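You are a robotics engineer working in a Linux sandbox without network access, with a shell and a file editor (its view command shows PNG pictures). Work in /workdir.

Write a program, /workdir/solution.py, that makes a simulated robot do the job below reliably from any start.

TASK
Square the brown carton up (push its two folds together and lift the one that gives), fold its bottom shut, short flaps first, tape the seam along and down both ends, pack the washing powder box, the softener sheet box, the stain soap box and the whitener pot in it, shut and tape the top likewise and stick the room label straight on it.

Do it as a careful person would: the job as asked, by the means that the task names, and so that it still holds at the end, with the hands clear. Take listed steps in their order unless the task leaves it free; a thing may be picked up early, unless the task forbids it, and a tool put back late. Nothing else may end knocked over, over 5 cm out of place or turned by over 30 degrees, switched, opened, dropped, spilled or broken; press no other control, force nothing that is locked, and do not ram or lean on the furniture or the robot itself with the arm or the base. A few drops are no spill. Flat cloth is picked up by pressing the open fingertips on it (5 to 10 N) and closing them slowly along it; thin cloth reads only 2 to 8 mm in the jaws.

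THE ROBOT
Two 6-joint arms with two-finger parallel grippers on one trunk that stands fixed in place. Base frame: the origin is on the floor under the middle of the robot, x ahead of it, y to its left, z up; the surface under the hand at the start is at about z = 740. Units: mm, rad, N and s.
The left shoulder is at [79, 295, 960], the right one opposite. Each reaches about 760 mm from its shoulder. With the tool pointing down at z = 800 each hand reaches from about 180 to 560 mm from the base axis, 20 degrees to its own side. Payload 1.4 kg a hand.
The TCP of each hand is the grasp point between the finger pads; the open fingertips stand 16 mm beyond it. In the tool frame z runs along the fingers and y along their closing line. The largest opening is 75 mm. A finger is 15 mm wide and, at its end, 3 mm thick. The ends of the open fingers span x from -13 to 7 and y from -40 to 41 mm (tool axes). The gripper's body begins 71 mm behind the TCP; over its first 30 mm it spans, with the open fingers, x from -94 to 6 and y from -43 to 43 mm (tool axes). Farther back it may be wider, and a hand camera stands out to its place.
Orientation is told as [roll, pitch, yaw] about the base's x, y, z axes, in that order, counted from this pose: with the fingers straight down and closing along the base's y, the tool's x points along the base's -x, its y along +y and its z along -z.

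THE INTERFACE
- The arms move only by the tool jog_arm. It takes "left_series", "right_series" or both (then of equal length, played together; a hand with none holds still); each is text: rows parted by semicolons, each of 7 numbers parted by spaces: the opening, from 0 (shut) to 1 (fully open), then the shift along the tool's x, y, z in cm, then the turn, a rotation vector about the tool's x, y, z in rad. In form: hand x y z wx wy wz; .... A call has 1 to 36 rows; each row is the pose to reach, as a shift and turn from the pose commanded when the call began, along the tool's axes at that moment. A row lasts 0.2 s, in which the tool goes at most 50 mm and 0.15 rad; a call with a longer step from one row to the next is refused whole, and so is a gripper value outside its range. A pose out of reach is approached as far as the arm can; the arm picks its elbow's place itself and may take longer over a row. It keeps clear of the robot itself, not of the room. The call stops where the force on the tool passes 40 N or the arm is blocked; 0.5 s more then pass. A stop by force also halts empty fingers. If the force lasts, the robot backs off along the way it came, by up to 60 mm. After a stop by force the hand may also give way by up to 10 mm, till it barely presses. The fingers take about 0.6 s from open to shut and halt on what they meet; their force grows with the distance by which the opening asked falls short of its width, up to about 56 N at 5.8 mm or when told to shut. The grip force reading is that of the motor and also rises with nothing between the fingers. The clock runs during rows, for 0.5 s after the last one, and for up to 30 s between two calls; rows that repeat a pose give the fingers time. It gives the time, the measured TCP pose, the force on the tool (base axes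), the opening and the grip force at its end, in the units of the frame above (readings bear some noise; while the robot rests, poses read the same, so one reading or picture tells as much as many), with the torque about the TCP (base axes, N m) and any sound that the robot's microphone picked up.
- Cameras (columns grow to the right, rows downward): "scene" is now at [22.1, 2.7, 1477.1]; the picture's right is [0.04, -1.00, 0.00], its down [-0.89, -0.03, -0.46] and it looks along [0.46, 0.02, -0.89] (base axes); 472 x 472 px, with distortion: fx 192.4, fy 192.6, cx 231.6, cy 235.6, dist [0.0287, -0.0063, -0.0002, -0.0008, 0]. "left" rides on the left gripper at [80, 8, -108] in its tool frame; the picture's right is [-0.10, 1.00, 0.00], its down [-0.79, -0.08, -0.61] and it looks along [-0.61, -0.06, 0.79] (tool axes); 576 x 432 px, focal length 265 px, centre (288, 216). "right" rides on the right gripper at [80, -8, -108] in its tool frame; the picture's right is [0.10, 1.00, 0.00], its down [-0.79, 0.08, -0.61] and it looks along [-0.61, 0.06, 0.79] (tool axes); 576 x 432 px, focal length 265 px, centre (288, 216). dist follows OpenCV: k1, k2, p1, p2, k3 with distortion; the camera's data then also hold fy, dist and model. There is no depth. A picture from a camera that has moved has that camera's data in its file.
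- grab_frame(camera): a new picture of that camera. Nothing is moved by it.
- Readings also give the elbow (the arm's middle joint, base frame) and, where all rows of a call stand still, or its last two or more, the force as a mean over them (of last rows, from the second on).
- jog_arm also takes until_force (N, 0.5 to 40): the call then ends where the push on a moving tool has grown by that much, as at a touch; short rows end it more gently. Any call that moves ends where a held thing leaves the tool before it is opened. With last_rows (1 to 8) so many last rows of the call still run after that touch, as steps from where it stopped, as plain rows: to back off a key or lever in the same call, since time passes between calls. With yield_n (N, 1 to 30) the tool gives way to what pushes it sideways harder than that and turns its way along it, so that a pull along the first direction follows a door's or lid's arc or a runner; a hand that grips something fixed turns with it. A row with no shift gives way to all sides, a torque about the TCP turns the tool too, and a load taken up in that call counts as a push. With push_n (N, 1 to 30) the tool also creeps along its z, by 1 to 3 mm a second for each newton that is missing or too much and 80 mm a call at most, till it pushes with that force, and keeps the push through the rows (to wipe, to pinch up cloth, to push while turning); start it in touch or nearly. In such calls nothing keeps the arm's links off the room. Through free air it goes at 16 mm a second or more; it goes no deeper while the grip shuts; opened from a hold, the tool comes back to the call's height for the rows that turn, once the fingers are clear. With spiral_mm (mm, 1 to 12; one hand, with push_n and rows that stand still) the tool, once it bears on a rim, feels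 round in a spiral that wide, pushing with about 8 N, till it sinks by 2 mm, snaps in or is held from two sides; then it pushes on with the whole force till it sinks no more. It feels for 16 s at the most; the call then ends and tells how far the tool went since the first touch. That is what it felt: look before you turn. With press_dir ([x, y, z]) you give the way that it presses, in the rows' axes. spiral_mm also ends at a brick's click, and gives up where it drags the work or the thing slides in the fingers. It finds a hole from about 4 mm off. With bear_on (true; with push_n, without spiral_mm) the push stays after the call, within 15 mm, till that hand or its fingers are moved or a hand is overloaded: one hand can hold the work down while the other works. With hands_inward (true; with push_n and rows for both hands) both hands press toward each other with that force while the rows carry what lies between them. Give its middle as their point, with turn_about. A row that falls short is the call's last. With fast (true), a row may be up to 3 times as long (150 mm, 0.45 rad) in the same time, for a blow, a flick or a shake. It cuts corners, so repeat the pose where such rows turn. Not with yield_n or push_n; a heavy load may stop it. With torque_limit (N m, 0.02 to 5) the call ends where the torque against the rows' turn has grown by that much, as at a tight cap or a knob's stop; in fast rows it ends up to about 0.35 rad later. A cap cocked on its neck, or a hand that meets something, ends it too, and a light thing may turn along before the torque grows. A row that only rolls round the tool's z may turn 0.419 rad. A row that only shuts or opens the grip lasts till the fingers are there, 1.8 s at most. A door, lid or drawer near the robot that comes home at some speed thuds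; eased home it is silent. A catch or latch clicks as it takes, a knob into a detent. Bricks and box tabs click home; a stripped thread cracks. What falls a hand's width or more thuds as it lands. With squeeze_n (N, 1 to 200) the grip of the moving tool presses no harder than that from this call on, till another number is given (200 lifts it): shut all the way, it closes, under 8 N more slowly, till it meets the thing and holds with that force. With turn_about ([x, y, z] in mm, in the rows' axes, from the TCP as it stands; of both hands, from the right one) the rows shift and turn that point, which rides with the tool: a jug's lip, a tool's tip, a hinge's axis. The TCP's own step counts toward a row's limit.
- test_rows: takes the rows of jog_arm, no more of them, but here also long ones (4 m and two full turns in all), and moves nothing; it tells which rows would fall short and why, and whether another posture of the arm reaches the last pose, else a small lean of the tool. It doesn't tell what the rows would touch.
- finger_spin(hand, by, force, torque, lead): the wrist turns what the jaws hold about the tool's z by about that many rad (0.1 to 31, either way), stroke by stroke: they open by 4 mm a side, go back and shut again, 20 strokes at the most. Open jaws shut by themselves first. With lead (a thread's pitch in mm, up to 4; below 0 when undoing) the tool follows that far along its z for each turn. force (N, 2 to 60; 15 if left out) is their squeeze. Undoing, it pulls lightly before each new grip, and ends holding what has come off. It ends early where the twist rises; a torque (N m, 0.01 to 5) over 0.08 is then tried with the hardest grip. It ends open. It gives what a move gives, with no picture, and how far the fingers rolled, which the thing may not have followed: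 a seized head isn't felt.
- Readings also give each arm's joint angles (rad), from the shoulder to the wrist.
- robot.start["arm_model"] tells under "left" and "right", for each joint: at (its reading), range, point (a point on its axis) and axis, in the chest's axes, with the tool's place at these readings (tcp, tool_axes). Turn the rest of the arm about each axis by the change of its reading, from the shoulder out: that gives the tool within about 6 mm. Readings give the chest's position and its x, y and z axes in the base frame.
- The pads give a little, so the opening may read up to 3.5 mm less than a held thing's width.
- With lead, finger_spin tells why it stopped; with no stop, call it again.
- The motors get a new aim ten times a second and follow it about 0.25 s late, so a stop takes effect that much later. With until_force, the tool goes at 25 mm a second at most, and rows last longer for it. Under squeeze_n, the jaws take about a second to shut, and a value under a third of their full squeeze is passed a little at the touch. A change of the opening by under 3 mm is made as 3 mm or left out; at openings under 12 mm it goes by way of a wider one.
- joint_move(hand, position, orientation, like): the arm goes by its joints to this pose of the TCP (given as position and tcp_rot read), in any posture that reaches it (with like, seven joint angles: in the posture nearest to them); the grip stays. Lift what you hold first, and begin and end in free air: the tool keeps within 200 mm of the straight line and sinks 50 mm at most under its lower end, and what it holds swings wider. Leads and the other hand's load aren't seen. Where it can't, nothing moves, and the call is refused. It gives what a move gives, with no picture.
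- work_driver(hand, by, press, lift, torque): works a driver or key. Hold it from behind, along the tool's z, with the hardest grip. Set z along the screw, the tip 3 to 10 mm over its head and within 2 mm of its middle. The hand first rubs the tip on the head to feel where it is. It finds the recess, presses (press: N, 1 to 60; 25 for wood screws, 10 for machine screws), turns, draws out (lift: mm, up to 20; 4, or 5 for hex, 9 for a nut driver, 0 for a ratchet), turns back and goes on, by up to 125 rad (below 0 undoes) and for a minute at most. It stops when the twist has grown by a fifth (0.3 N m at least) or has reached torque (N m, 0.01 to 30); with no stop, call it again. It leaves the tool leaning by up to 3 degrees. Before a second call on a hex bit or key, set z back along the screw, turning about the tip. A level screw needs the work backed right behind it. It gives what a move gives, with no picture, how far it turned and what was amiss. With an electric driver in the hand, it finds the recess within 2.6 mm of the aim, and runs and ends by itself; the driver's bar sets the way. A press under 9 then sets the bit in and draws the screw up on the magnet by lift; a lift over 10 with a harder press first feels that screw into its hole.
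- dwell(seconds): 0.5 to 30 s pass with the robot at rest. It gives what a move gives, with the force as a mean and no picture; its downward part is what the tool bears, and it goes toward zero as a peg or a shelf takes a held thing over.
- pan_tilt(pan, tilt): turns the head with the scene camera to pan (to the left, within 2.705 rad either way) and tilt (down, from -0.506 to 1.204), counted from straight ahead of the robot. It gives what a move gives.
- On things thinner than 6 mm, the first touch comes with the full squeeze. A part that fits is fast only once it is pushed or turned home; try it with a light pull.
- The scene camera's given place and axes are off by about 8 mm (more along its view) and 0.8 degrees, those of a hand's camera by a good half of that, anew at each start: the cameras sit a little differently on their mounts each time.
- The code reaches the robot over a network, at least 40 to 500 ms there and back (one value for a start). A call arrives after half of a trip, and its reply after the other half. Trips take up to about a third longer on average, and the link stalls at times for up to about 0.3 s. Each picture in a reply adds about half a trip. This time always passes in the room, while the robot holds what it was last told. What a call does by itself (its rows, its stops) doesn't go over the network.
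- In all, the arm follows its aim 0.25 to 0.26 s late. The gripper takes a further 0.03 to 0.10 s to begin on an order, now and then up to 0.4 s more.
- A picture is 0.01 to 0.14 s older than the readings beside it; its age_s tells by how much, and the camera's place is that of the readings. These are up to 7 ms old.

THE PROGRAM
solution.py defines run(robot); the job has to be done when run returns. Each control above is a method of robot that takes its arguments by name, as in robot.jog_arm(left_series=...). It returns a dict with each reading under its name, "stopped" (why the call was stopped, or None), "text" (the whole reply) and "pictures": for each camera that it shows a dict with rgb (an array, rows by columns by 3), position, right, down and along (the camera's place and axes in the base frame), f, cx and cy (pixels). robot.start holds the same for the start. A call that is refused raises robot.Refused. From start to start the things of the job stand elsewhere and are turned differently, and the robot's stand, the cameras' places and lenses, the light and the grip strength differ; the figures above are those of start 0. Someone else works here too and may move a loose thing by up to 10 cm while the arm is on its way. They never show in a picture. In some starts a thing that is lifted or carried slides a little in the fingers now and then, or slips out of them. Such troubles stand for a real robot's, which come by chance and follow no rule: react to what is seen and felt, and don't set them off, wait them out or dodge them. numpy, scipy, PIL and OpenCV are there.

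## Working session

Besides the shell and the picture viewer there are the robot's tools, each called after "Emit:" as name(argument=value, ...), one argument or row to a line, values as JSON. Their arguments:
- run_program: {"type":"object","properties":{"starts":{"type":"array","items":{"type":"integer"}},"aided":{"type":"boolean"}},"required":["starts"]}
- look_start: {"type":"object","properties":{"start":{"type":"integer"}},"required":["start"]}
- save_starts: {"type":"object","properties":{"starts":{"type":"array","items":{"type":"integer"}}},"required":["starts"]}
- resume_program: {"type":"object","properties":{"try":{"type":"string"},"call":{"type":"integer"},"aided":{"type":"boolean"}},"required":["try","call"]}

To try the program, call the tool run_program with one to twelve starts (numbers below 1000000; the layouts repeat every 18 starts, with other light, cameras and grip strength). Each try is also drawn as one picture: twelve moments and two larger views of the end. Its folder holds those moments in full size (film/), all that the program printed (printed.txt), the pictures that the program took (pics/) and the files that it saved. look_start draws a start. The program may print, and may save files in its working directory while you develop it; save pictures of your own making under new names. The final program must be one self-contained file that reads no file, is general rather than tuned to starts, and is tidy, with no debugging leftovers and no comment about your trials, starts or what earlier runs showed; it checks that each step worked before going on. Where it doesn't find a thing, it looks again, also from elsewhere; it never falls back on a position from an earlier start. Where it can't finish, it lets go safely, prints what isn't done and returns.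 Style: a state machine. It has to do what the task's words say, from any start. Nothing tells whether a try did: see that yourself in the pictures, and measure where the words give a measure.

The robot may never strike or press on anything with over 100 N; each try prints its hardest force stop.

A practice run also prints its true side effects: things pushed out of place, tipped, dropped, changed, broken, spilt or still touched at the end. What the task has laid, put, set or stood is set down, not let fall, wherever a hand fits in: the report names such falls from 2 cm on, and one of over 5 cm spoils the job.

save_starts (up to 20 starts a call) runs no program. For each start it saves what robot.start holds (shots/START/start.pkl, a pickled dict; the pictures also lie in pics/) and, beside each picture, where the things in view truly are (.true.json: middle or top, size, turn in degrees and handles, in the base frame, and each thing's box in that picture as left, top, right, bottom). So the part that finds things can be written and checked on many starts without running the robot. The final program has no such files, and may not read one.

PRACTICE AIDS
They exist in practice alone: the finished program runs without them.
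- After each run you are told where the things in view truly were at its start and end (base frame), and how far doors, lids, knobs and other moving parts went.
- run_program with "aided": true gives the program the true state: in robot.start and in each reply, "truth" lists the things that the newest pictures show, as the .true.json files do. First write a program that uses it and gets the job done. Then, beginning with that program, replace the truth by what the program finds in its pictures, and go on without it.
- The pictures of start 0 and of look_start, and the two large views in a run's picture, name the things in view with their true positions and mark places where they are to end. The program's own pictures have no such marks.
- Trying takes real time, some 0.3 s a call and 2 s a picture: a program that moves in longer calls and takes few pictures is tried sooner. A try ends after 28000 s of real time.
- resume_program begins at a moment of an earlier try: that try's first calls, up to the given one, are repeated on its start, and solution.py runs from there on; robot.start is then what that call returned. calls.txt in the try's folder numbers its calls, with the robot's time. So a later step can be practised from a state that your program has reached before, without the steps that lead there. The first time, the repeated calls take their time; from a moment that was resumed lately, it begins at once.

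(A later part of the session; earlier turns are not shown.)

```bash
cd /workdir && wc src/*.py && cat src/d_job.py
```

```text
   308   1552  11285 src/a_core.py
   417   2379  18382 src/b_see.py
   243   1353  12193 src/c_rig.py
   587   3672  31388 src/d_job.py
   310   1594  14516 src/e_tape.py
   108    651   5626 src/f_turn.py
   187    988   9615 src/g_pack.py
   105    535   5180 src/h_label.py
    73    337   3840 src/y_recover.py
     8     28    203 src/z_run.py
  2346  13089 112228 total

# ---------------------------------------------------------------- the job

FOLD = (LONG + SHORT) / 2 - 1
STANDING = TABLE + FLAP + HEIGHT / 2
CREASE_LEAN = {NEAR: 24, FAR: 14}
# A finger's way over the near flap: inward, up, opening, lean and force.
FOLD_DOWN = ((18, 50, OPEN, 31, 3), (30, 43, OPEN, 29, 4), (40, 31, OPEN, 27, 4.5), (47, 16, OPEN, 25, 4.5),
             (48, 0, OPEN, 24, 4), (46, -9, 64, 24, 5), (44, -9, 53, 24, 5))
FOLD_FROM_UPRIGHT = ((-38, 60, OPEN, 35, 0), (-8, 55, OPEN, 35, 0), (7, 53, OPEN, 33, 2)) + FOLD_DOWN
FOLD_FROM_OUTSIDE = ((-88, 62, CLOSED, 0, 0), (-86, 20, CLOSED, 0, 0), (-58, 26, CLOSED, 0, 2), (-42, 42, CLOSED, 5, 3),
                     (-24, 50, CLOSED, 12, 3), (-8, 54, 30, 22, 3), (7, 53, 60, 28, 3)) + FOLD_DOWN
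# The same over the far flap: inward, up, opening, tilt and force.
FAR_FOLD = ((-30, 98, 20, 52, 0), (-32, 64, CLOSED, 38, 0), (-12, 62, CLOSED, 36, 0), (8, 61, CLOSED, 34, 3),
            (25, 57, CLOSED, 30, 4), (38, 50, CLOSED, 26, 4.5), (48, 40, CLOSED, 21, 4.5), (55, 27, CLOSED, 15, 4.5),
            (57, 13, CLOSED, 10, 4.5), (55, 1, 25, 8, 4.5))
LONG_FOLD = ((-35, 62, 0), (-12, 60, 0), (0, 60, 2), (12, 59, 4), (24, 54, 5), (36, 44, 5), (45, 31, 5), (51, 16, 5),
             (53, 4, 5))
LONG_HOLDING = ((45, 4, 10), (42, 4, 16))
LID = HEIGHT / 2 + 4
END = LONG / 2 + 14
GUN_WEIGHT, GRIP_STIFFNESS, TAPE_PRESS = 4.0, 35.0, 8.0
CLAMP_FORCE, GOODS_SQUEEZE = 4.0, 14
PACK_LEAN, FLOOR = -11, HEIGHT / 2 - 3
HANDLE = vec(-50, -17, 0)
DRAG_GRIP = Aim(vec(-74, -17, 3), tool(0, 8))
WORK_GRIP = Aim(HANDLE + 8 * vec(sin(15), 0, -cos(15)), frame(vec(sin(15), 0, -cos(15)), EX))
SEEN_TIPS = np.array([(4.3, -39.1, 16), (4.3, 39.1, 16)])
TRIES = 6
PARTS = ('squaring the carton up', 'folding its bottom shut', 'taping its bottom', 'packing the four goods',
         'shutting its top', 'taping its top', 'sticking the label on straight')


class Job:
    """The steps of the job. Each step checks its result and returns the step that comes next."""

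    def __init__(self, robot):
        self.rig = Rig(robot)
        self.left, self.right = self.rig.left, self.rig.right
        self.flat = None
        self.sightings = []
        self.carton = None
        self.busy = np.zeros((0, 2))
        self.spot = vec(400, -35, TABLE)
        self.pinched_at = 20
        self.label = None
        self.gun_home = None
        self.gun_rest = None
        self.hold = None
        self.roller_shift, self.give = np.zeros(3), np.zeros(3)
        self.brace = None
        self.laid = None
        self.packed = []
        self.good_hold = None
        self.places = {}
        self.tries = Counter()
        self.resume = None
        self.to_do = list(PARTS)

    # ------------------------------------------------------------ getting ready

    def finish(self, part):
        if part in self.to_do:
            self.to_do.remove(part)

    def blocks(self):
        return [LOW_THINGS] + ([self.carton.bulk()] if self.carton else [])

    def park(self, *names):
        self.rig.travel(self.blocks(), **{name: replace(self.rig.parked(name), gap=self.rig.arms[name].aim.gap)
                                          for name in names or self.rig.arms})

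    def search(self, name, see, arm, spots):
        """Look for a thing from above and, if need be, at these spots with a hand's camera."""
        rig = self.rig
        found = see(rig.snap('scene'))
        for x, y in spots:
            if found is None:
                rig.travel(self.blocks(), **{arm.name: rig.looking(arm, vec(x, y, TABLE), tool(0, -22, -30 * arm.side), 400)})
                found = see(rig.snap(arm.name))
        if found is None:
            raise Trouble(f'the {name} is not to be seen')
        return found

    def get_ready(self):
        self.rig.call('pan_tilt', pan=0, tilt=HEAD_TILT)
        self.rig.unsure.update(self.rig.arms)
        self.park()
        self.rig.whites['scene'] = table_grey([self.rig.snap('scene')])
        return self.survey

    @staticmethod
    def see_flat(view):
        """Where the flat carton lies in a picture: x, y and yaw, or None."""
        def scene(x):
            return [(view.nudged(vec(0, 0, x[3], 0, 0, 0)), flat_faces(*x[:3]), CARD_FACE)]

        def slots(x):
            lines = grid([*range(-112, -55, 6), *range(58, 115, 6)], range(27, 44, 2), [12]) @ rz(x[2]).T
            light = view.sample(view.brightness(), view.project(lines + (x[0], x[1], TABLE))).reshape(-1, 9)
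            return np.median(np.ptp(light, axis=1))

        for points in view.patches(BROWN, TABLE + 12, 35000)[:3]:
            (x, y), (a, b), angle = cv2.minAreaRect(points[:, :2].astype(np.float32))
            around = grid(range(-45, 31, 15), range(-60, 61, 15), range(-12, 13, 6), [0])
            around += x, y, wrap(angle + 90 * (a > b), 180), 0
            fit = fit_outlines(scene, best_overlap(scene, around), (20, 20, 6, 8),
                               (16, 12, 8, 5, 3, 3)[2 * view.from_above:])
            if fit.good(0.45, 14):
                turned = np.r_[fit.x[:2], wrap(fit.x[2] + 180)]
                return turned if slots(turned) > 1.5 * slots(fit.x) else fit.x[:3]
        return None

    def find_flat(self):
        self.flat = self.search('flat carton', self.see_flat, self.left, ((400, 0), (330, 120), (480, 120)))

    def calibration_aims(self, arm, count):
        """Poses that show the flat carton from very different postures."""
        middle = vec(*self.flat[:2], TABLE)
        aims = [self.rig.looking(arm, middle, pointing(-arm.side * azimuth, dip, roll), distance)
                for azimuth, dip, roll, distance in grid((0, 35, 70, 100), (30, 50, 70), (-80, -40, 0, 40, 80),
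                                                         (320, 400))]
        aims = [aim for aim in aims if arm.room(aim, self.rig.fixed + self.blocks()) > 30
                and PLATFORM.distance(np.linspace(aim.at(arm.camera()), middle - 70 * EX, 20)).min() > 15]
        angles = np.array([joints_for(arm.side, aim.p, aim.R)[0] for aim in aims]) * (2, 2, 2, 1, 1, 0.6)
        apart = np.linalg.norm(angles[:, None] - angles, axis=2)
        chosen = [int(apart.sum(1).argmin())]
        while len(chosen) < count:
            chosen.append(int(apart[chosen].min(0).argmax()))
        order = min(itertools.permutations(chosen), key=lambda way: apart[way[:-1], way[1:]].sum())
        return [aims[i] for i in order]

    def photograph_flat(self, count):
        """Pictures of the flat carton from all cameras."""
        rig, views = self.rig, {}
        for name, arm in rig.arms.items():
            views[name], lags = [], []
            for aim in self.calibration_aims(arm, count):
                rig.travel(self.blocks(), **{name: aim})
                views[name].append(rig.snap(name))
                lags.append((joints_for(arm.side, *arm.sent)[0] - arm.q) * arm.way)
            self.park(name)
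            arm.friction = np.clip((np.median(lags, axis=0) * 2 + arm.friction) / 3, 0.6 * FRICTION, 1.4 * FRICTION)
            rig.whites[name] = table_grey(views[name])
            for view in views[name]:
                view.white = rig.whites[name]
        views['scene'] = rig.snap('scene')
        flat = self.see_flat(views['scene'])
        if flat is None or (np.abs(flat - self.flat) > (8, 8, 4)).any():
            raise Trouble('the carton is not where it was')
        return flat, views

    def calibrate(self):
        """Find the errors of joints and cameras from pictures of the flat carton, as found and as placed."""
        rig = self.rig
        sightings = self.sightings + [self.photograph_flat(7 if self.sightings else 5)]
        taken = {name: [view for _, views in sightings for view in views[name]] for name in rig.arms}
        tips = {name: fingertips(views) for name, views in taken.items()}

        def scene(x):
            items = []
            for (_, views), flat in zip(sightings, x[30:].reshape(-1, 3)):
                faces = flat_faces(*flat)
                items.append((views['scene'].posed(*views['scene'].mounted).nudged(x[24:30]), faces, CARD_FACE))
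                for (name, arm), own in zip(rig.arms.items(), x[:24].reshape(2, 12)):
                    items += [(rig.hand_view(arm, view, own[:6] / 1000, own[6:]), faces, CARD_FACE)
                              for view in views[name]]
            return items

        def tip_misses(x):
            misses = [taken[name][0].posed(*taken[name][0].mounted).nudged(own[6:]).project(SEEN_TIPS) - tips[name]
                      for name, own in zip(rig.arms, x[:24].reshape(2, 12))]
            return np.tile(np.ravel(misses), 8)

        spread = np.r_[([25] * 6 + [3, 3, 8, 5, 5, 5]) * 2, 4, 4, 7, 8, 8, 8, [20, 20, 5] * len(sightings)]
        guess = np.r_[np.zeros(30), np.ravel([flat for flat, _ in sightings])]
        fit = fit_outlines(scene, guess, spread, (45, 35, 25, 18, 12, 8, 5, 3, 3), tip_misses)
        if not fit.good(0.5):
            raise Trouble('the pictures of the carton do not agree')
        self.sightings, rig.scene_error = sightings, fit.x[24:30]
        for arm, own in zip(rig.arms.values(), fit.x[:24].reshape(2, 12)):
            arm.offset, arm.mount = own[:6] / 1000, own[6:]
            arm.aim = replace(arm.now(), gap=arm.aim.gap)
        return self.survey

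    def survey(self):
        """See from above how things lie."""
        self.park()
        view = self.rig.snap('scene')
        self.find_flat()
        self.map_table(view)
        self.label = self.see_label(view)
        if not self.sightings:
            return self.calibrate
        return self.slide_gun_aside if len(self.sightings) > 1 and self.gun_home is None else self.place_flat

    def map_table(self, view):
        """Note where the table is taken up by other things than the carton, and where the board leans."""
        light = cv2.GaussianBlur(np.log(view.brightness() + 0.05), (0, 0), 0.7)
        marked = np.hypot(*np.gradient(light)) > 0.045
        marked |= np.linalg.norm(cv2.GaussianBlur(view.chroma(), (0, 0), 1.2), axis=2) > 0.13
        ignored = cv2.dilate(view.paint(flat_faces(*self.flat)), np.ones((13, 13), np.uint8))
        marked &= cv2.dilate(view.hidden | ignored, np.ones((3, 3), np.uint8)) == 0
        _, labels, stats, _ = cv2.connectedComponentsWithStats(marked.astype(np.uint8))
        marked &= stats[labels, cv2.CC_STAT_AREA] > 20
        points = view.on_level(np.argwhere(marked)[:, ::-1].astype(float), TABLE)[:, :2]
        self.busy = points[(np.abs(points - (480, 0)) < (320, 550)).all(1)]
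        ahead = self.busy[(self.busy[:, 0] > 480) & (np.abs(self.busy[:, 1] + 60) < 120), 0]
        if len(ahead):
            foot = vec(np.percentile(ahead, 2), -60, TABLE)
            self.rig.fixed = [PLATFORM, MAST, Block(foot + ry(40) @ vec(40, 0, 160), ry(40), vec(40, 270, 170))]

    def free_place(self, wish, leeway, areas):
        """The place nearest to the wish around which these areas (least x and y, greatest x and y) are bare."""
        def cost(place):
            off = self.busy - place
            return norm(place - wish) + sum(np.maximum(0, np.c_[off - area[:2], area[2:] - off].min(1)).sum()
                                            for area in np.array(areas))
        return min(grid(*(np.arange(-way, way + 1, 10) for way in leeway)) + wish, key=cost)

    # ------------------------------------------------------------ squaring the carton

    def place_flat(self):
        """Slide the flat carton under two fingertips to where there is room to open it."""
        goal = self.free_place(vec(400, -60), (10, 90), [(-135, -200, 135, 200), (-45, -295, 70, 235)])
        self.spot = vec(*self.free_place(vec(400, -35), (0, 30), [(-125, -100, 135, 100)]), TABLE)
        for _ in range(10):
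            x, y, yaw = self.flat
            if np.abs(goal - (x, y)).max() < 12 and abs(yaw) < 3:
                return self.open_carton if len(self.sightings) > 1 else self.calibrate
            turn, start = float(np.clip(-yaw, -28, 28)), vec(x, y, TABLE)
            ahead = float(np.clip((400 - x) / 2, -35, 55))

            def tips(t, height, press=0):
                aims = {}
                for name, arm in self.rig.arms.items():
                    first = start + rz(-turn / 2) @ vec(ahead, arm.side * 100, 0)
                    last = vec(*goal, TABLE) + rz(turn / 2) @ vec(ahead, arm.side * 100, 0)
                    force = press * (0.5 * (t > 0) * unit(last - first) - UP)
                    R = tool(0, -10, turn * (t - 0.5) - arm.side * 10)
                    aims[name] = put(first + (last - first) * t + UP * height, R, CLOSED, force)
                return aims

            self.rig.travel(self.blocks(), **tips(0, 100))
            self.rig.move(**tips(0, 25))
            self.rig.move(rows=3, **tips(0, 11, 6))
            self.rig.move(pace=15, rows=2, hold=2, **tips(1, 11, 6))
            self.rig.move(rows=2, hold=0, **tips(1, 14))
            self.rig.move(rows=3, hold=0, **tips(1, 100))
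            self.stand_back()
            self.find_flat()
        raise Trouble('the flat carton does not slide')

    def stand_back(self, *names):
        """Take hands out of the view from above."""
        goals = {}
        for name in names or self.rig.arms:
            arm = self.rig.arms[name]
            goals[name] = Aim(vec(370, self.spot[1] + arm.side * 290, 960), tool(0, -15, -10 * arm.side))
        self.rig.travel(self.blocks(), **goals)

    def open_carton(self):
        """Push the two folds together, lift the left one and bring it up until the tube stands on a short wall.

        The right fold rests a little above the table. It gives most easily to a fingertip's edge at its middle,
        so one right finger stands on the table and holds the other at that height.
        """
        rig, Y = self.rig, rz(self.flat[2])
        side, middle = Y[:, 1], vec(*self.flat[:2], TABLE)
        jaws, tilt = ((17, 23), (14, 23), (CLOSED, 5), (21, 23))[self.tries['opening'] % 4]
        self.tries['opening'] += 1

        def at(y, z, x=-20):
            return middle + Y @ vec(x, y, z)

        def lifter(out, height, force=(0, 0, 0)):
            return put(at(FOLD + out - height ** 2 / 440, height), Y @ tool(-30), 40, force, finger(40))

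        def pusher(out, height, force=(0, 0, 0)):
            return put(at(-FOLD - 3 - out, height + jaws * sin(tilt)), Y @ ry(-6) @ tool(tilt), jaws, force,
                       finger(jaws))

        def tips():
            return [arm.now().at(finger(arm.width)) for arm in (self.left, self.right)]
< truncated lines 297-324 >
... > 5:
            raise Trouble('a finger did not get down to the table')
        for _ in range(2):
            left_out, right_out = outs()
            slack = max(0, left_out + right_out + 6) / 2
            rig.move(rows=4, left=lifter(left_out - slack, 0, -7 * side - 2.5 * UP),
                     right=pusher(right_out - slack, 0, 7 * side - 2.5 * UP))
        left_out, right_out = outs()
        if left_out + right_out < -30:
            raise Trouble('a finger slipped over its fold')
        for push, height in ((10, 14), (14, 26), (21, 30)):
            squeeze(push, height)
        while push < 30 and max(norm(arm.force) for arm in rig.arms.values()) < (27 if tilt > 5 else 33):
            push, height = push + 3, height + 1.5
            squeeze(push, height)
        squeeze(push - 4, 48)
        squeeze(16, 62)
        middle = middle + side * (left_out - right_out) / 2
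        for corner, push in ((20, 12), (25, 8), (35, 6), (45, 4)):
            rig.move(rows=3, **raised(corner, push))
        if not 320 < norm(np.subtract(*tips())) < 359 + left_out + right_out:
            for height in (110, 70, 30, 6):
                rig.move(rows=3, left=lifter(height ** 2 / 1100, height, -4 * side))
            raise Trouble('the fold did not give')
        rig.move(rows=3, **raised(56, 3))
        rig.move(rows=3, **raised(64, 1))
        rig.move(rows=3, **raised(66, 1, -5, 26, 12))
        if tips()[1][2] < TABLE + floor + 13:
            rig.move(rows=2, **raised(66, 0, -5, 38, 12))
        shift = self.spot[1] + 135 - middle[1]
        for station in ((72, 1, shift / 2, 26, 25), (80, 1, shift, 26, 35), (89, 1, shift, 24, 45),
                        (97, 1, shift, 22, 50)):
            rig.move(rows=3, pace=20, hold=0, **raised(*station))

        top = at(-FOLD + SHORT + shift + LONG * cos(97) - 50, 3 + LONG * sin(97), 0)
        rig.move(rows=4, left=put(top, Y @ ry(-25) @ tool(-20), 66, -7 * UP, finger(66, -1)))
        rig.move(rows=3, right=[self.right.aim.shifted(-40 * side + 15 * UP).slack(),
                                self.right.aim.shifted(-100 * side + 130 * UP).slack()])
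        self.carton = Carton(at(-FOLD + SHORT / 2 + shift + LONG / 2 * cos(99), 2 + LONG / 2 * sin(99), 0),
                             Y @ ry(-90), 99)
        return self.take_tube

    def see_carton(self, views, prior, spread=(25, 25, 10, 0.01), around=((0, 0, 0, 0),), flaps=()):
        """The carton that fits the pictures best.

        It may differ from the prior in x, y, yaw and corner, and in the angles of the upper flaps that are named.
        """
        def shape(x):
            upper = vec(*prior.upper)
            upper[list(flaps)] += x[4:]
            return replace(prior, centre=prior.centre + vec(x[0], x[1], 0), R=rz(x[2]) @ prior.R,
                           corner=prior.corner + x[3], upper=tuple(upper))

        def scene(x):
            faces, roof = shape(x).faces(), shape(x).roof()
            return [(view, faces, BROWN) for view in views] + [(view, roof, CARD_FACE) for view in views if roof]

        start = best_overlap(lambda x: scene(x)[:len(views)], np.pad(around, ((0, 0), (0, len(flaps)))))
        fit = fit_outlines(scene, start, (*spread, *[15] * len(flaps)), (16, 10, 7, 5, 3, 3)[2 - len(views):])
        return shape(fit.x), fit

    def flap_pinch(self, carton, gap, back=0.0, tilt=0.0):
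        """The right hand's slanting hold on the upper far flap."""
        up = vec(sin(tilt), 0, cos(tilt))
        R = carton.R @ frame(EY * sin(55) - up * cos(55), -EY * cos(55) - up * sin(55))
        place = carton.flap_point(FAR, -47 * sin(0.7 * tilt), 47 * cos(0.7 * tilt), self.pinched_at)
        return put(place + carton.R @ up * back, R, gap, point=vec(0, 0, 10))

    def take_upper_flap(self, tube):
        """Pinch the flap that points at the robot from the top of the carton, which stands on an end."""
        rig, self.pinched_at = self.rig, 20
        rig.travel([LOW_THINGS] + tube.panels(), right=self.flap_pinch(tube, 60, 75, 22))
        rig.move(pace=15, right=self.flap_pinch(tube, 60, 0, 22))
        self.pinch_flap(self.right)

    def pinch_far_flap(self):
        """Pinch the upper far flap of the standing carton."""
        rig, carton = self.rig, self.carton
        rig.travel([LOW_THINGS] + carton.panels(), right=self.flap_pinch(carton, 60, 85, 8))
        rig.move(pace=20, hold=0, right=self.flap_pinch(carton, 60, 30, 8))
        rig.follow(1, right=[self.flap_pinch(carton, 60, 0, 8)])
        self.pinch_flap(self.right)

    def pinch_flap(self, arm):
        self.rig.move(rows=5, **{arm.name: replace(arm.aim, gap=PINCH)})
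        self.check_pinch(arm)

    @staticmethod
    def check_pinch(arm):
        if arm.width < 1.6:
            raise Trouble(f'the flap is not in the {arm.name} hand')

    def swing_up(self, tube, hanging):
        """Turn the carton by a quarter turn, so that the flap in the right hand points up."""
        way = []
        for t in np.linspace(0, 1, 13)[1:]:
            centre = tube.centre + (hanging.centre - tube.centre) * t + UP * 40 * sin(180 * t) ** 0.6
            R = rz(tube.yaw * (1 - t) + hanging.yaw * t) @ ry(90 * t - 90)
            way.append(self.flap_pinch(Carton(centre, R, tube.corner + (hanging.corner - tube.corner) * t), PINCH, 0,
                                       22 - 14 * ramp(t, 0, 0.35)))
        self.rig.move(right=way)
        self.carton = hanging

    def let_go_of_flap(self):
        hold = replace(self.right.now(), gap=30)
        self.rig.move(rows=3, right=hold)
        self.rig.move(hold=0, right=hold.shifted(-75 * hold.R[:, 2]))

    def take_tube(self):
        """Take the tube by a short bottom flap, while the left hand keeps it open."""
        self.carton, _ = self.see_carton([self.rig.snap('scene')], self.carton, (8, 12, 4, 5),
                                         grid([0], range(-40, 41, 10), [0], range(-10, 16, 5)))
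        self.take_upper_flap(self.carton)
        return self.stand_up

    def hanging_tube(self):
        return Carton(vec(self.spot[0] - 20, self.spot[1], STANDING + 35), LEVEL, 60)

    def stand_up(self):
        """Turn the tube so that its bottom is up."""
        top = self.left.aim.slack()
        self.rig.move(rows=3, hold=0, left=[top.shifted(by) for by in (8 * UP, vec(0, 25, 40), vec(0, 200, 40))])
        self.swing_up(self.carton, self.hanging_tube())
        return self.square_up

    def hang_tube(self):
        """Bring the tube back to where it is bent. If it has slipped from the right hand, it is taken again."""
        if self.right.aim.gap != PINCH or self.right.width < 1.6:
            self.draw_back(self.right)
            self.park('right')
            self.carton, self.pinched_at = Carton(self.spot + UP * (STANDING - TABLE), LEVEL, self.carton.corner), 20
            self.look_at_carton(20)
            self.pinch_far_flap()
        self.carton = self.hanging_tube()
        self.rig.move(pace=20, right=self.flap_pinch(self.carton, PINCH, 0, 8))
        return self.square_up

    def square_up(self):
        """Bend the hanging tube far past square with a finger inside, so that it springs back to square."""
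        rig, tube = self.rig, self.carton
        self.check_pinch(self.right)
        seen, _ = self.see_carton([rig.snap('scene')], tube, (10, 20, 4, 15),
                                  grid([0], range(-60, 61, 15), [0], (-12, 0, 12, 24)))
        self.pinched_at += (tube.flap_point(FAR, 0, 0) - seen.flap_point(FAR, 0, 0))[1]

        def bent(corner):
            return replace(tube, corner=corner)

        def inside(corner, inward, up=22):
            return put(bent(corner).flap_point(LEFT, inward, up, -60), pointing(-70, 52, 60), CLOSED)

        rig.move(pace=20, right=self.flap_pinch(tube, PINCH, 0, 8))
        rig.travel(self.blocks(), left=inside(60, 55, 115))
        rig.move(rows=3, hold=0, left=inside(60, 55))
        corners = (60, 75, 90, 105, 120, 135, 145, 153)
        rig.move(pace=20, left=[inside(c, 9) for c in corners],
                 right=[self.flap_pinch(bent(c), PINCH, 0, 8) for c in corners])
        rig.wait(3)
        corners = (140, 120, 100, 88)
        rig.move(pace=25, left=[inside(c, 9 + 40 * ramp(c, 120, 88)) for c in corners],
                 right=[self.flap_pinch(bent(c), PINCH, 0, 8) for c in corners])
        rig.move(left=[inside(88, 49, 115), inside(88, -130, 115)], hold=0)
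        self.carton = Carton(self.spot + UP * (STANDING - TABLE), LEVEL)
        rig.move(pace=20, right=[self.flap_pinch(self.carton, PINCH, 0, 8).shifted(vec(-6, 0, 14)),
                                 self.flap_pinch(self.carton, PINCH, 0, 0)])
        self.carton, _ = self.see_carton([rig.snap('scene')], self.carton, (15, 25, 5, 15),
                                         grid([0], (-15, 0, 15), [0], (-15, 0, 15)))
        if abs(self.carton.corner - 90) > 12:
            raise Trouble('the carton is not square')
        self.finish('squaring the carton up')
        return self.fold_short_flaps

    # ------------------------------------------------------------ folding flaps

    def over_flap(self, index, inward, up, gap, lean, tilt=6, force=0):
        """One finger at a point over a short flap, the other one towards the outside of the wall."""
        carton, side = self.carton, 1 if index == NEAR else -1
        R = carton.R @ ry(-lean) @ rx(-side * tilt) @ tool(0, 0, -90 * side)
        return put(carton.flap_point(index, inward, up, (42 - 0.7 * max(0, tilt - 6)) * side), R, gap,
                   force * carton.flap_push(index, inward, up), finger(gap))

    def crease(self, index):
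        """The end of the fold of a short flap: the jaws squeeze it towards its wall, so that it stays level."""
        return [self.over_flap(index, inward, up, gap, CREASE_LEAN[index], 6, force) for inward, up, gap, force in
                ((50, -3, OPEN, 4), (48, -18, OPEN, 5), (43, -33, OPEN, 5), (35, -36, 55, 3), (27, -36, 40, 1),
                 (18, -36, 25, 0))]

    def work_against(self, holder, way, **manner):
        """Lead one hand along a way on the carton while the other one holds it."""
        name = 'left' if holder is self.right else 'right'
        drift = self.rig.follow(holder=holder, **manner, **{name: way})
        self.carton = replace(self.carton, centre=self.carton.centre + drift)

    def fold_near_flap(self, stations):
        """Fold the near flap while the right hand holds the carton. Held level, it keeps the tube from shearing."""
        rig = self.rig
        way = [self.over_flap(NEAR, inward, up, gap, lean, 6, force) for inward, up, gap, lean, force in stations]
        rig.travel([LOW_THINGS] + self.carton.panels(), left=way.pop(0))
        self.work_against(self.right, way, repeats=1)
        rig.move(rows=5, left=self.left.staying(), right=self.right.staying())

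    def fold_far_flap(self):
        """Fold and crease the far flap while the left hand holds the carton."""
        rig, carton = self.rig, self.carton
        if self.pinched_at is not None:
            ahead = carton.R[:, 0]
            drift = (self.right.now().at(10 * UP) - carton.flap_point(FAR, -2, 47)) @ ahead
            self.carton = replace(carton, centre=carton.centre + ahead * drift)
        way = [self.over_flap(FAR, inward, up, gap, 15, tilt, force) for inward, up, gap, tilt, force in FAR_FOLD]
        self.let_go_of_flap()
        rig.move(right=[self.right.aim.shifted(18 * UP)] + way[:2])
        self.work_against(self.left, way[2:], pressing=True)
        self.work_against(self.left, self.crease(FAR), patience=1, repeats=1)

    def leave_short_flaps(self, near_rest):
        ends, depth = dict(left=NEAR, right=FAR), dict(left=-33 if near_rest == 90 else -9, right=-33)
        self.rig.wait(3)
        self.rig.move(rows=4, **{name: self.over_flap(index, 43, depth[name], OPEN, CREASE_LEAN[index])
                                 for name, index in ends.items()})
        self.rig.move(pace=25, hold=0, **{
            name: [self.over_flap(index, inward, up, gap, CREASE_LEAN[index] + lean, tilt) for inward, up, gap, lean, tilt
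                   in ((53, 25, OPEN, 0, 6), (70, 95, OPEN, 3, 42), (45, 100, CLOSED, 3, 48))]
            for name, index in ends.items()})
        self.carton = replace(self.carton, upper=(near_rest, 90, 0, 0))
        self.stand_back()
        self.look_at_carton(8)

    def fold_short_flaps(self):
        self.fold_near_flap(FOLD_FROM_UPRIGHT)
        self.fold_far_flap()
        self.work_against(self.right, self.crease(NEAR)[1:], patience=1, repeats=1)
        self.leave_short_flaps(90)
        return self.fold_long_flaps

    def hold_long_flap(self):
        """Pinch the right long flap and slide the carton back to its place, to fold the short flaps anew."""
        rig, self.pinched_at = self.rig, None

        def over(up, gap=OPEN):
            return put(self.carton.flap_point(RIGHT, -up * sin(10), up, 60), self.carton.R @ tool(10, -15), gap)

        self.carton = replace(self.carton, upper=(30, 30, 0, 0))
        self.look_at_carton(8)
        rig.travel([LOW_THINGS] + self.carton.panels(), right=over(105))
        rig.follow(1, right=[over(70), over(45)])
        self.pinch_flap(self.right)
        x, y, yaw = (420, -20, -15) if self.packed else (390, self.spot[1], 0)
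        self.carton = replace(self.carton, centre=vec(x, y, self.carton.centre[2]), R=rz(yaw))
        rig.move(pace=15, hold=0, right=over(47, PINCH))
        rig.follow(1, right=[over(45, PINCH)])
        self.look_at_carton(8)
        return self.fold_short_top_flaps if self.packed else self.fold_short_flaps

    def on_long_flap(self, name, stations):
        """A fingertip at points over the long flap on that hand's side."""
        carton, index, along = self.carton, LEFT if name == 'left' else RIGHT, -35 if self.packed else 0
        return [put(carton.flap_point(index, inward, up, along),
                    pointing(carton.yaw / 2 - 75 * self.rig.arms[name].side, 18 + 12 * ramp(inward, 0, 50)), CLOSED,
                    force * carton.flap_push(index, inward, up)) for inward, up, force in stations]

    def fold_long_flaps(self):
        """Push both long flaps shut at once with a fingertip each, so that the light carton stays where it is."""
        ways = {name: self.on_long_flap(name, LONG_FOLD) for name in self.rig.arms}
        self.rig.travel(self.blocks(), **{name: way.pop(0) for name, way in ways.items()})
        self.rig.follow(1, patience=1, **ways)
        return self.leave_long_flaps()

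    def leave_long_flaps(self):
        rig = self.rig
        rig.wait(3)
        rig.move(hold=0, **{name: self.on_long_flap(name, ((40, 42, 0), (-20, 90, 0))) for name in rig.arms})
        self.carton = replace(self.carton, upper=(90, 90, 52, 52))
        self.stand_back()
        self.look_at_carton(4)
        self.finish('shutting its top' if self.packed else 'folding its bottom shut')
        return self.take_gun
```

```bash
cd /workdir && cat src/y_recover.py src/z_run.py
```

```text
    # ------------------------------------------------------------ trouble

    def advance(self, step):
        """Do a step and give the next one. After trouble, that is one from which the job can be taken up again."""
        try:
            return step()
        except Trouble as trouble:
            print(f'{step.__name__}: {trouble}')
        self.tries[step.__name__] += 1
        hopeless = self.tries[step.__name__] > TRIES
        if step == self.give_up:
            return None if hopeless else step
        if step == self.back_off:
            return self.give_up if hopeless else step
        self.resume = self.give_up if hopeless else self.remedy(step)
        return self.back_off

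    def remedy(self, step):
        """The step to go on with after this one went wrong."""
        if self.left.taken_at:
            return self.stow_good
        if self.right.taken_at:
            return self.lay_gun_down if step not in (self.take_label, self.stick_label) else self.stick_label
        remedies = {
            self.survey: (self.calibrate, self.place_flat, self.open_carton),
            self.hang_tube: (self.stand_up, self.square_up),
            self.hold_long_flap: (self.fold_short_flaps, self.fold_long_flaps, self.fold_short_top_flaps,
                                  self.fold_right_top_flap),
            self.hold_right_top_flap if self.packed else self.fold_long_flaps: (self.hold_long_flap,
                                                                                self.fold_left_top_flap),
            self.after_taping: (self.tape_far_end, self.tape_seam, self.tape_near_end, self.lay_gun_down),
            self.check_turn: (self.tip_over, self.turn_upright),
            self.tip_over: (self.check_turn,),
            self.hold_far_flap: (self.bend_near_flap_out,),
            self.check_good: (self.pick_good, self.stow_good),
            self.press_label: (self.stick_label,)}
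        return next((remedy for remedy, steps in remedies.items() if step in steps), step)

    def draw_back(self, *arms):
        """Stop pushing, let go of all but what is carried, and lift the hands as far as they have room."""
        self.rig.move(rows=4, **{arm.name: replace(arm.staying(), gap=arm.aim.gap)
                                 if arm.taken_at or arm.aim.gap == CLOSED else replace(arm.staying(), gap=OPEN)
                                 for arm in arms})
        for arm in sorted(arms, key=lambda arm: arm.side):
            here = arm.aim.slack()
            if here.p[2] < TABLE + 260:
                ways = [[here.shifted(30 * UP), here.shifted(vec(ahead, 0, rise))]
                        for rise in (130, 100, 70, 40) for ahead in (0, -30, 30)]
                way = max(ways, key=lambda way: min(12, arm.room(way[1], self.rig.fixed)))
                self.rig.move(pace=25, **{arm.name: way})

    def back_off(self):
        """Take away the hands, but for those that must keep their hold for the step that follows."""
        holding = {self.take_tube: self.left, self.hang_tube: self.right}.get(self.resume)
        free = [arm for arm in self.rig.arms.values() if arm is not holding]
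        self.places.clear()
        self.draw_back(*free)
        self.stand_back(*(arm.name for arm in free))
        if self.resume == self.stow_good:
            self.look_at_carton()
        return self.resume

    def give_up(self):
        """Set down what is carried where it was taken, and leave the job as it is, with the hands clear."""
        for name, arm in self.rig.arms.items():
            if arm.taken_at:
                self.rig.travel(self.blocks(), **{name: arm.taken_at.shifted(80 * UP)})
                self.rig.move(pace=20, **{name: arm.taken_at})
                arm.carry()
        self.draw_back(self.left, self.right)
        self.park()
        return None


def run(robot):
    job = Job(robot)
    step = job.get_ready
    while step:
        step = job.advance(step)
    print('Not done: ' + '; '.join(job.to_do) + '.' if job.to_do else 'The job is done.')
```

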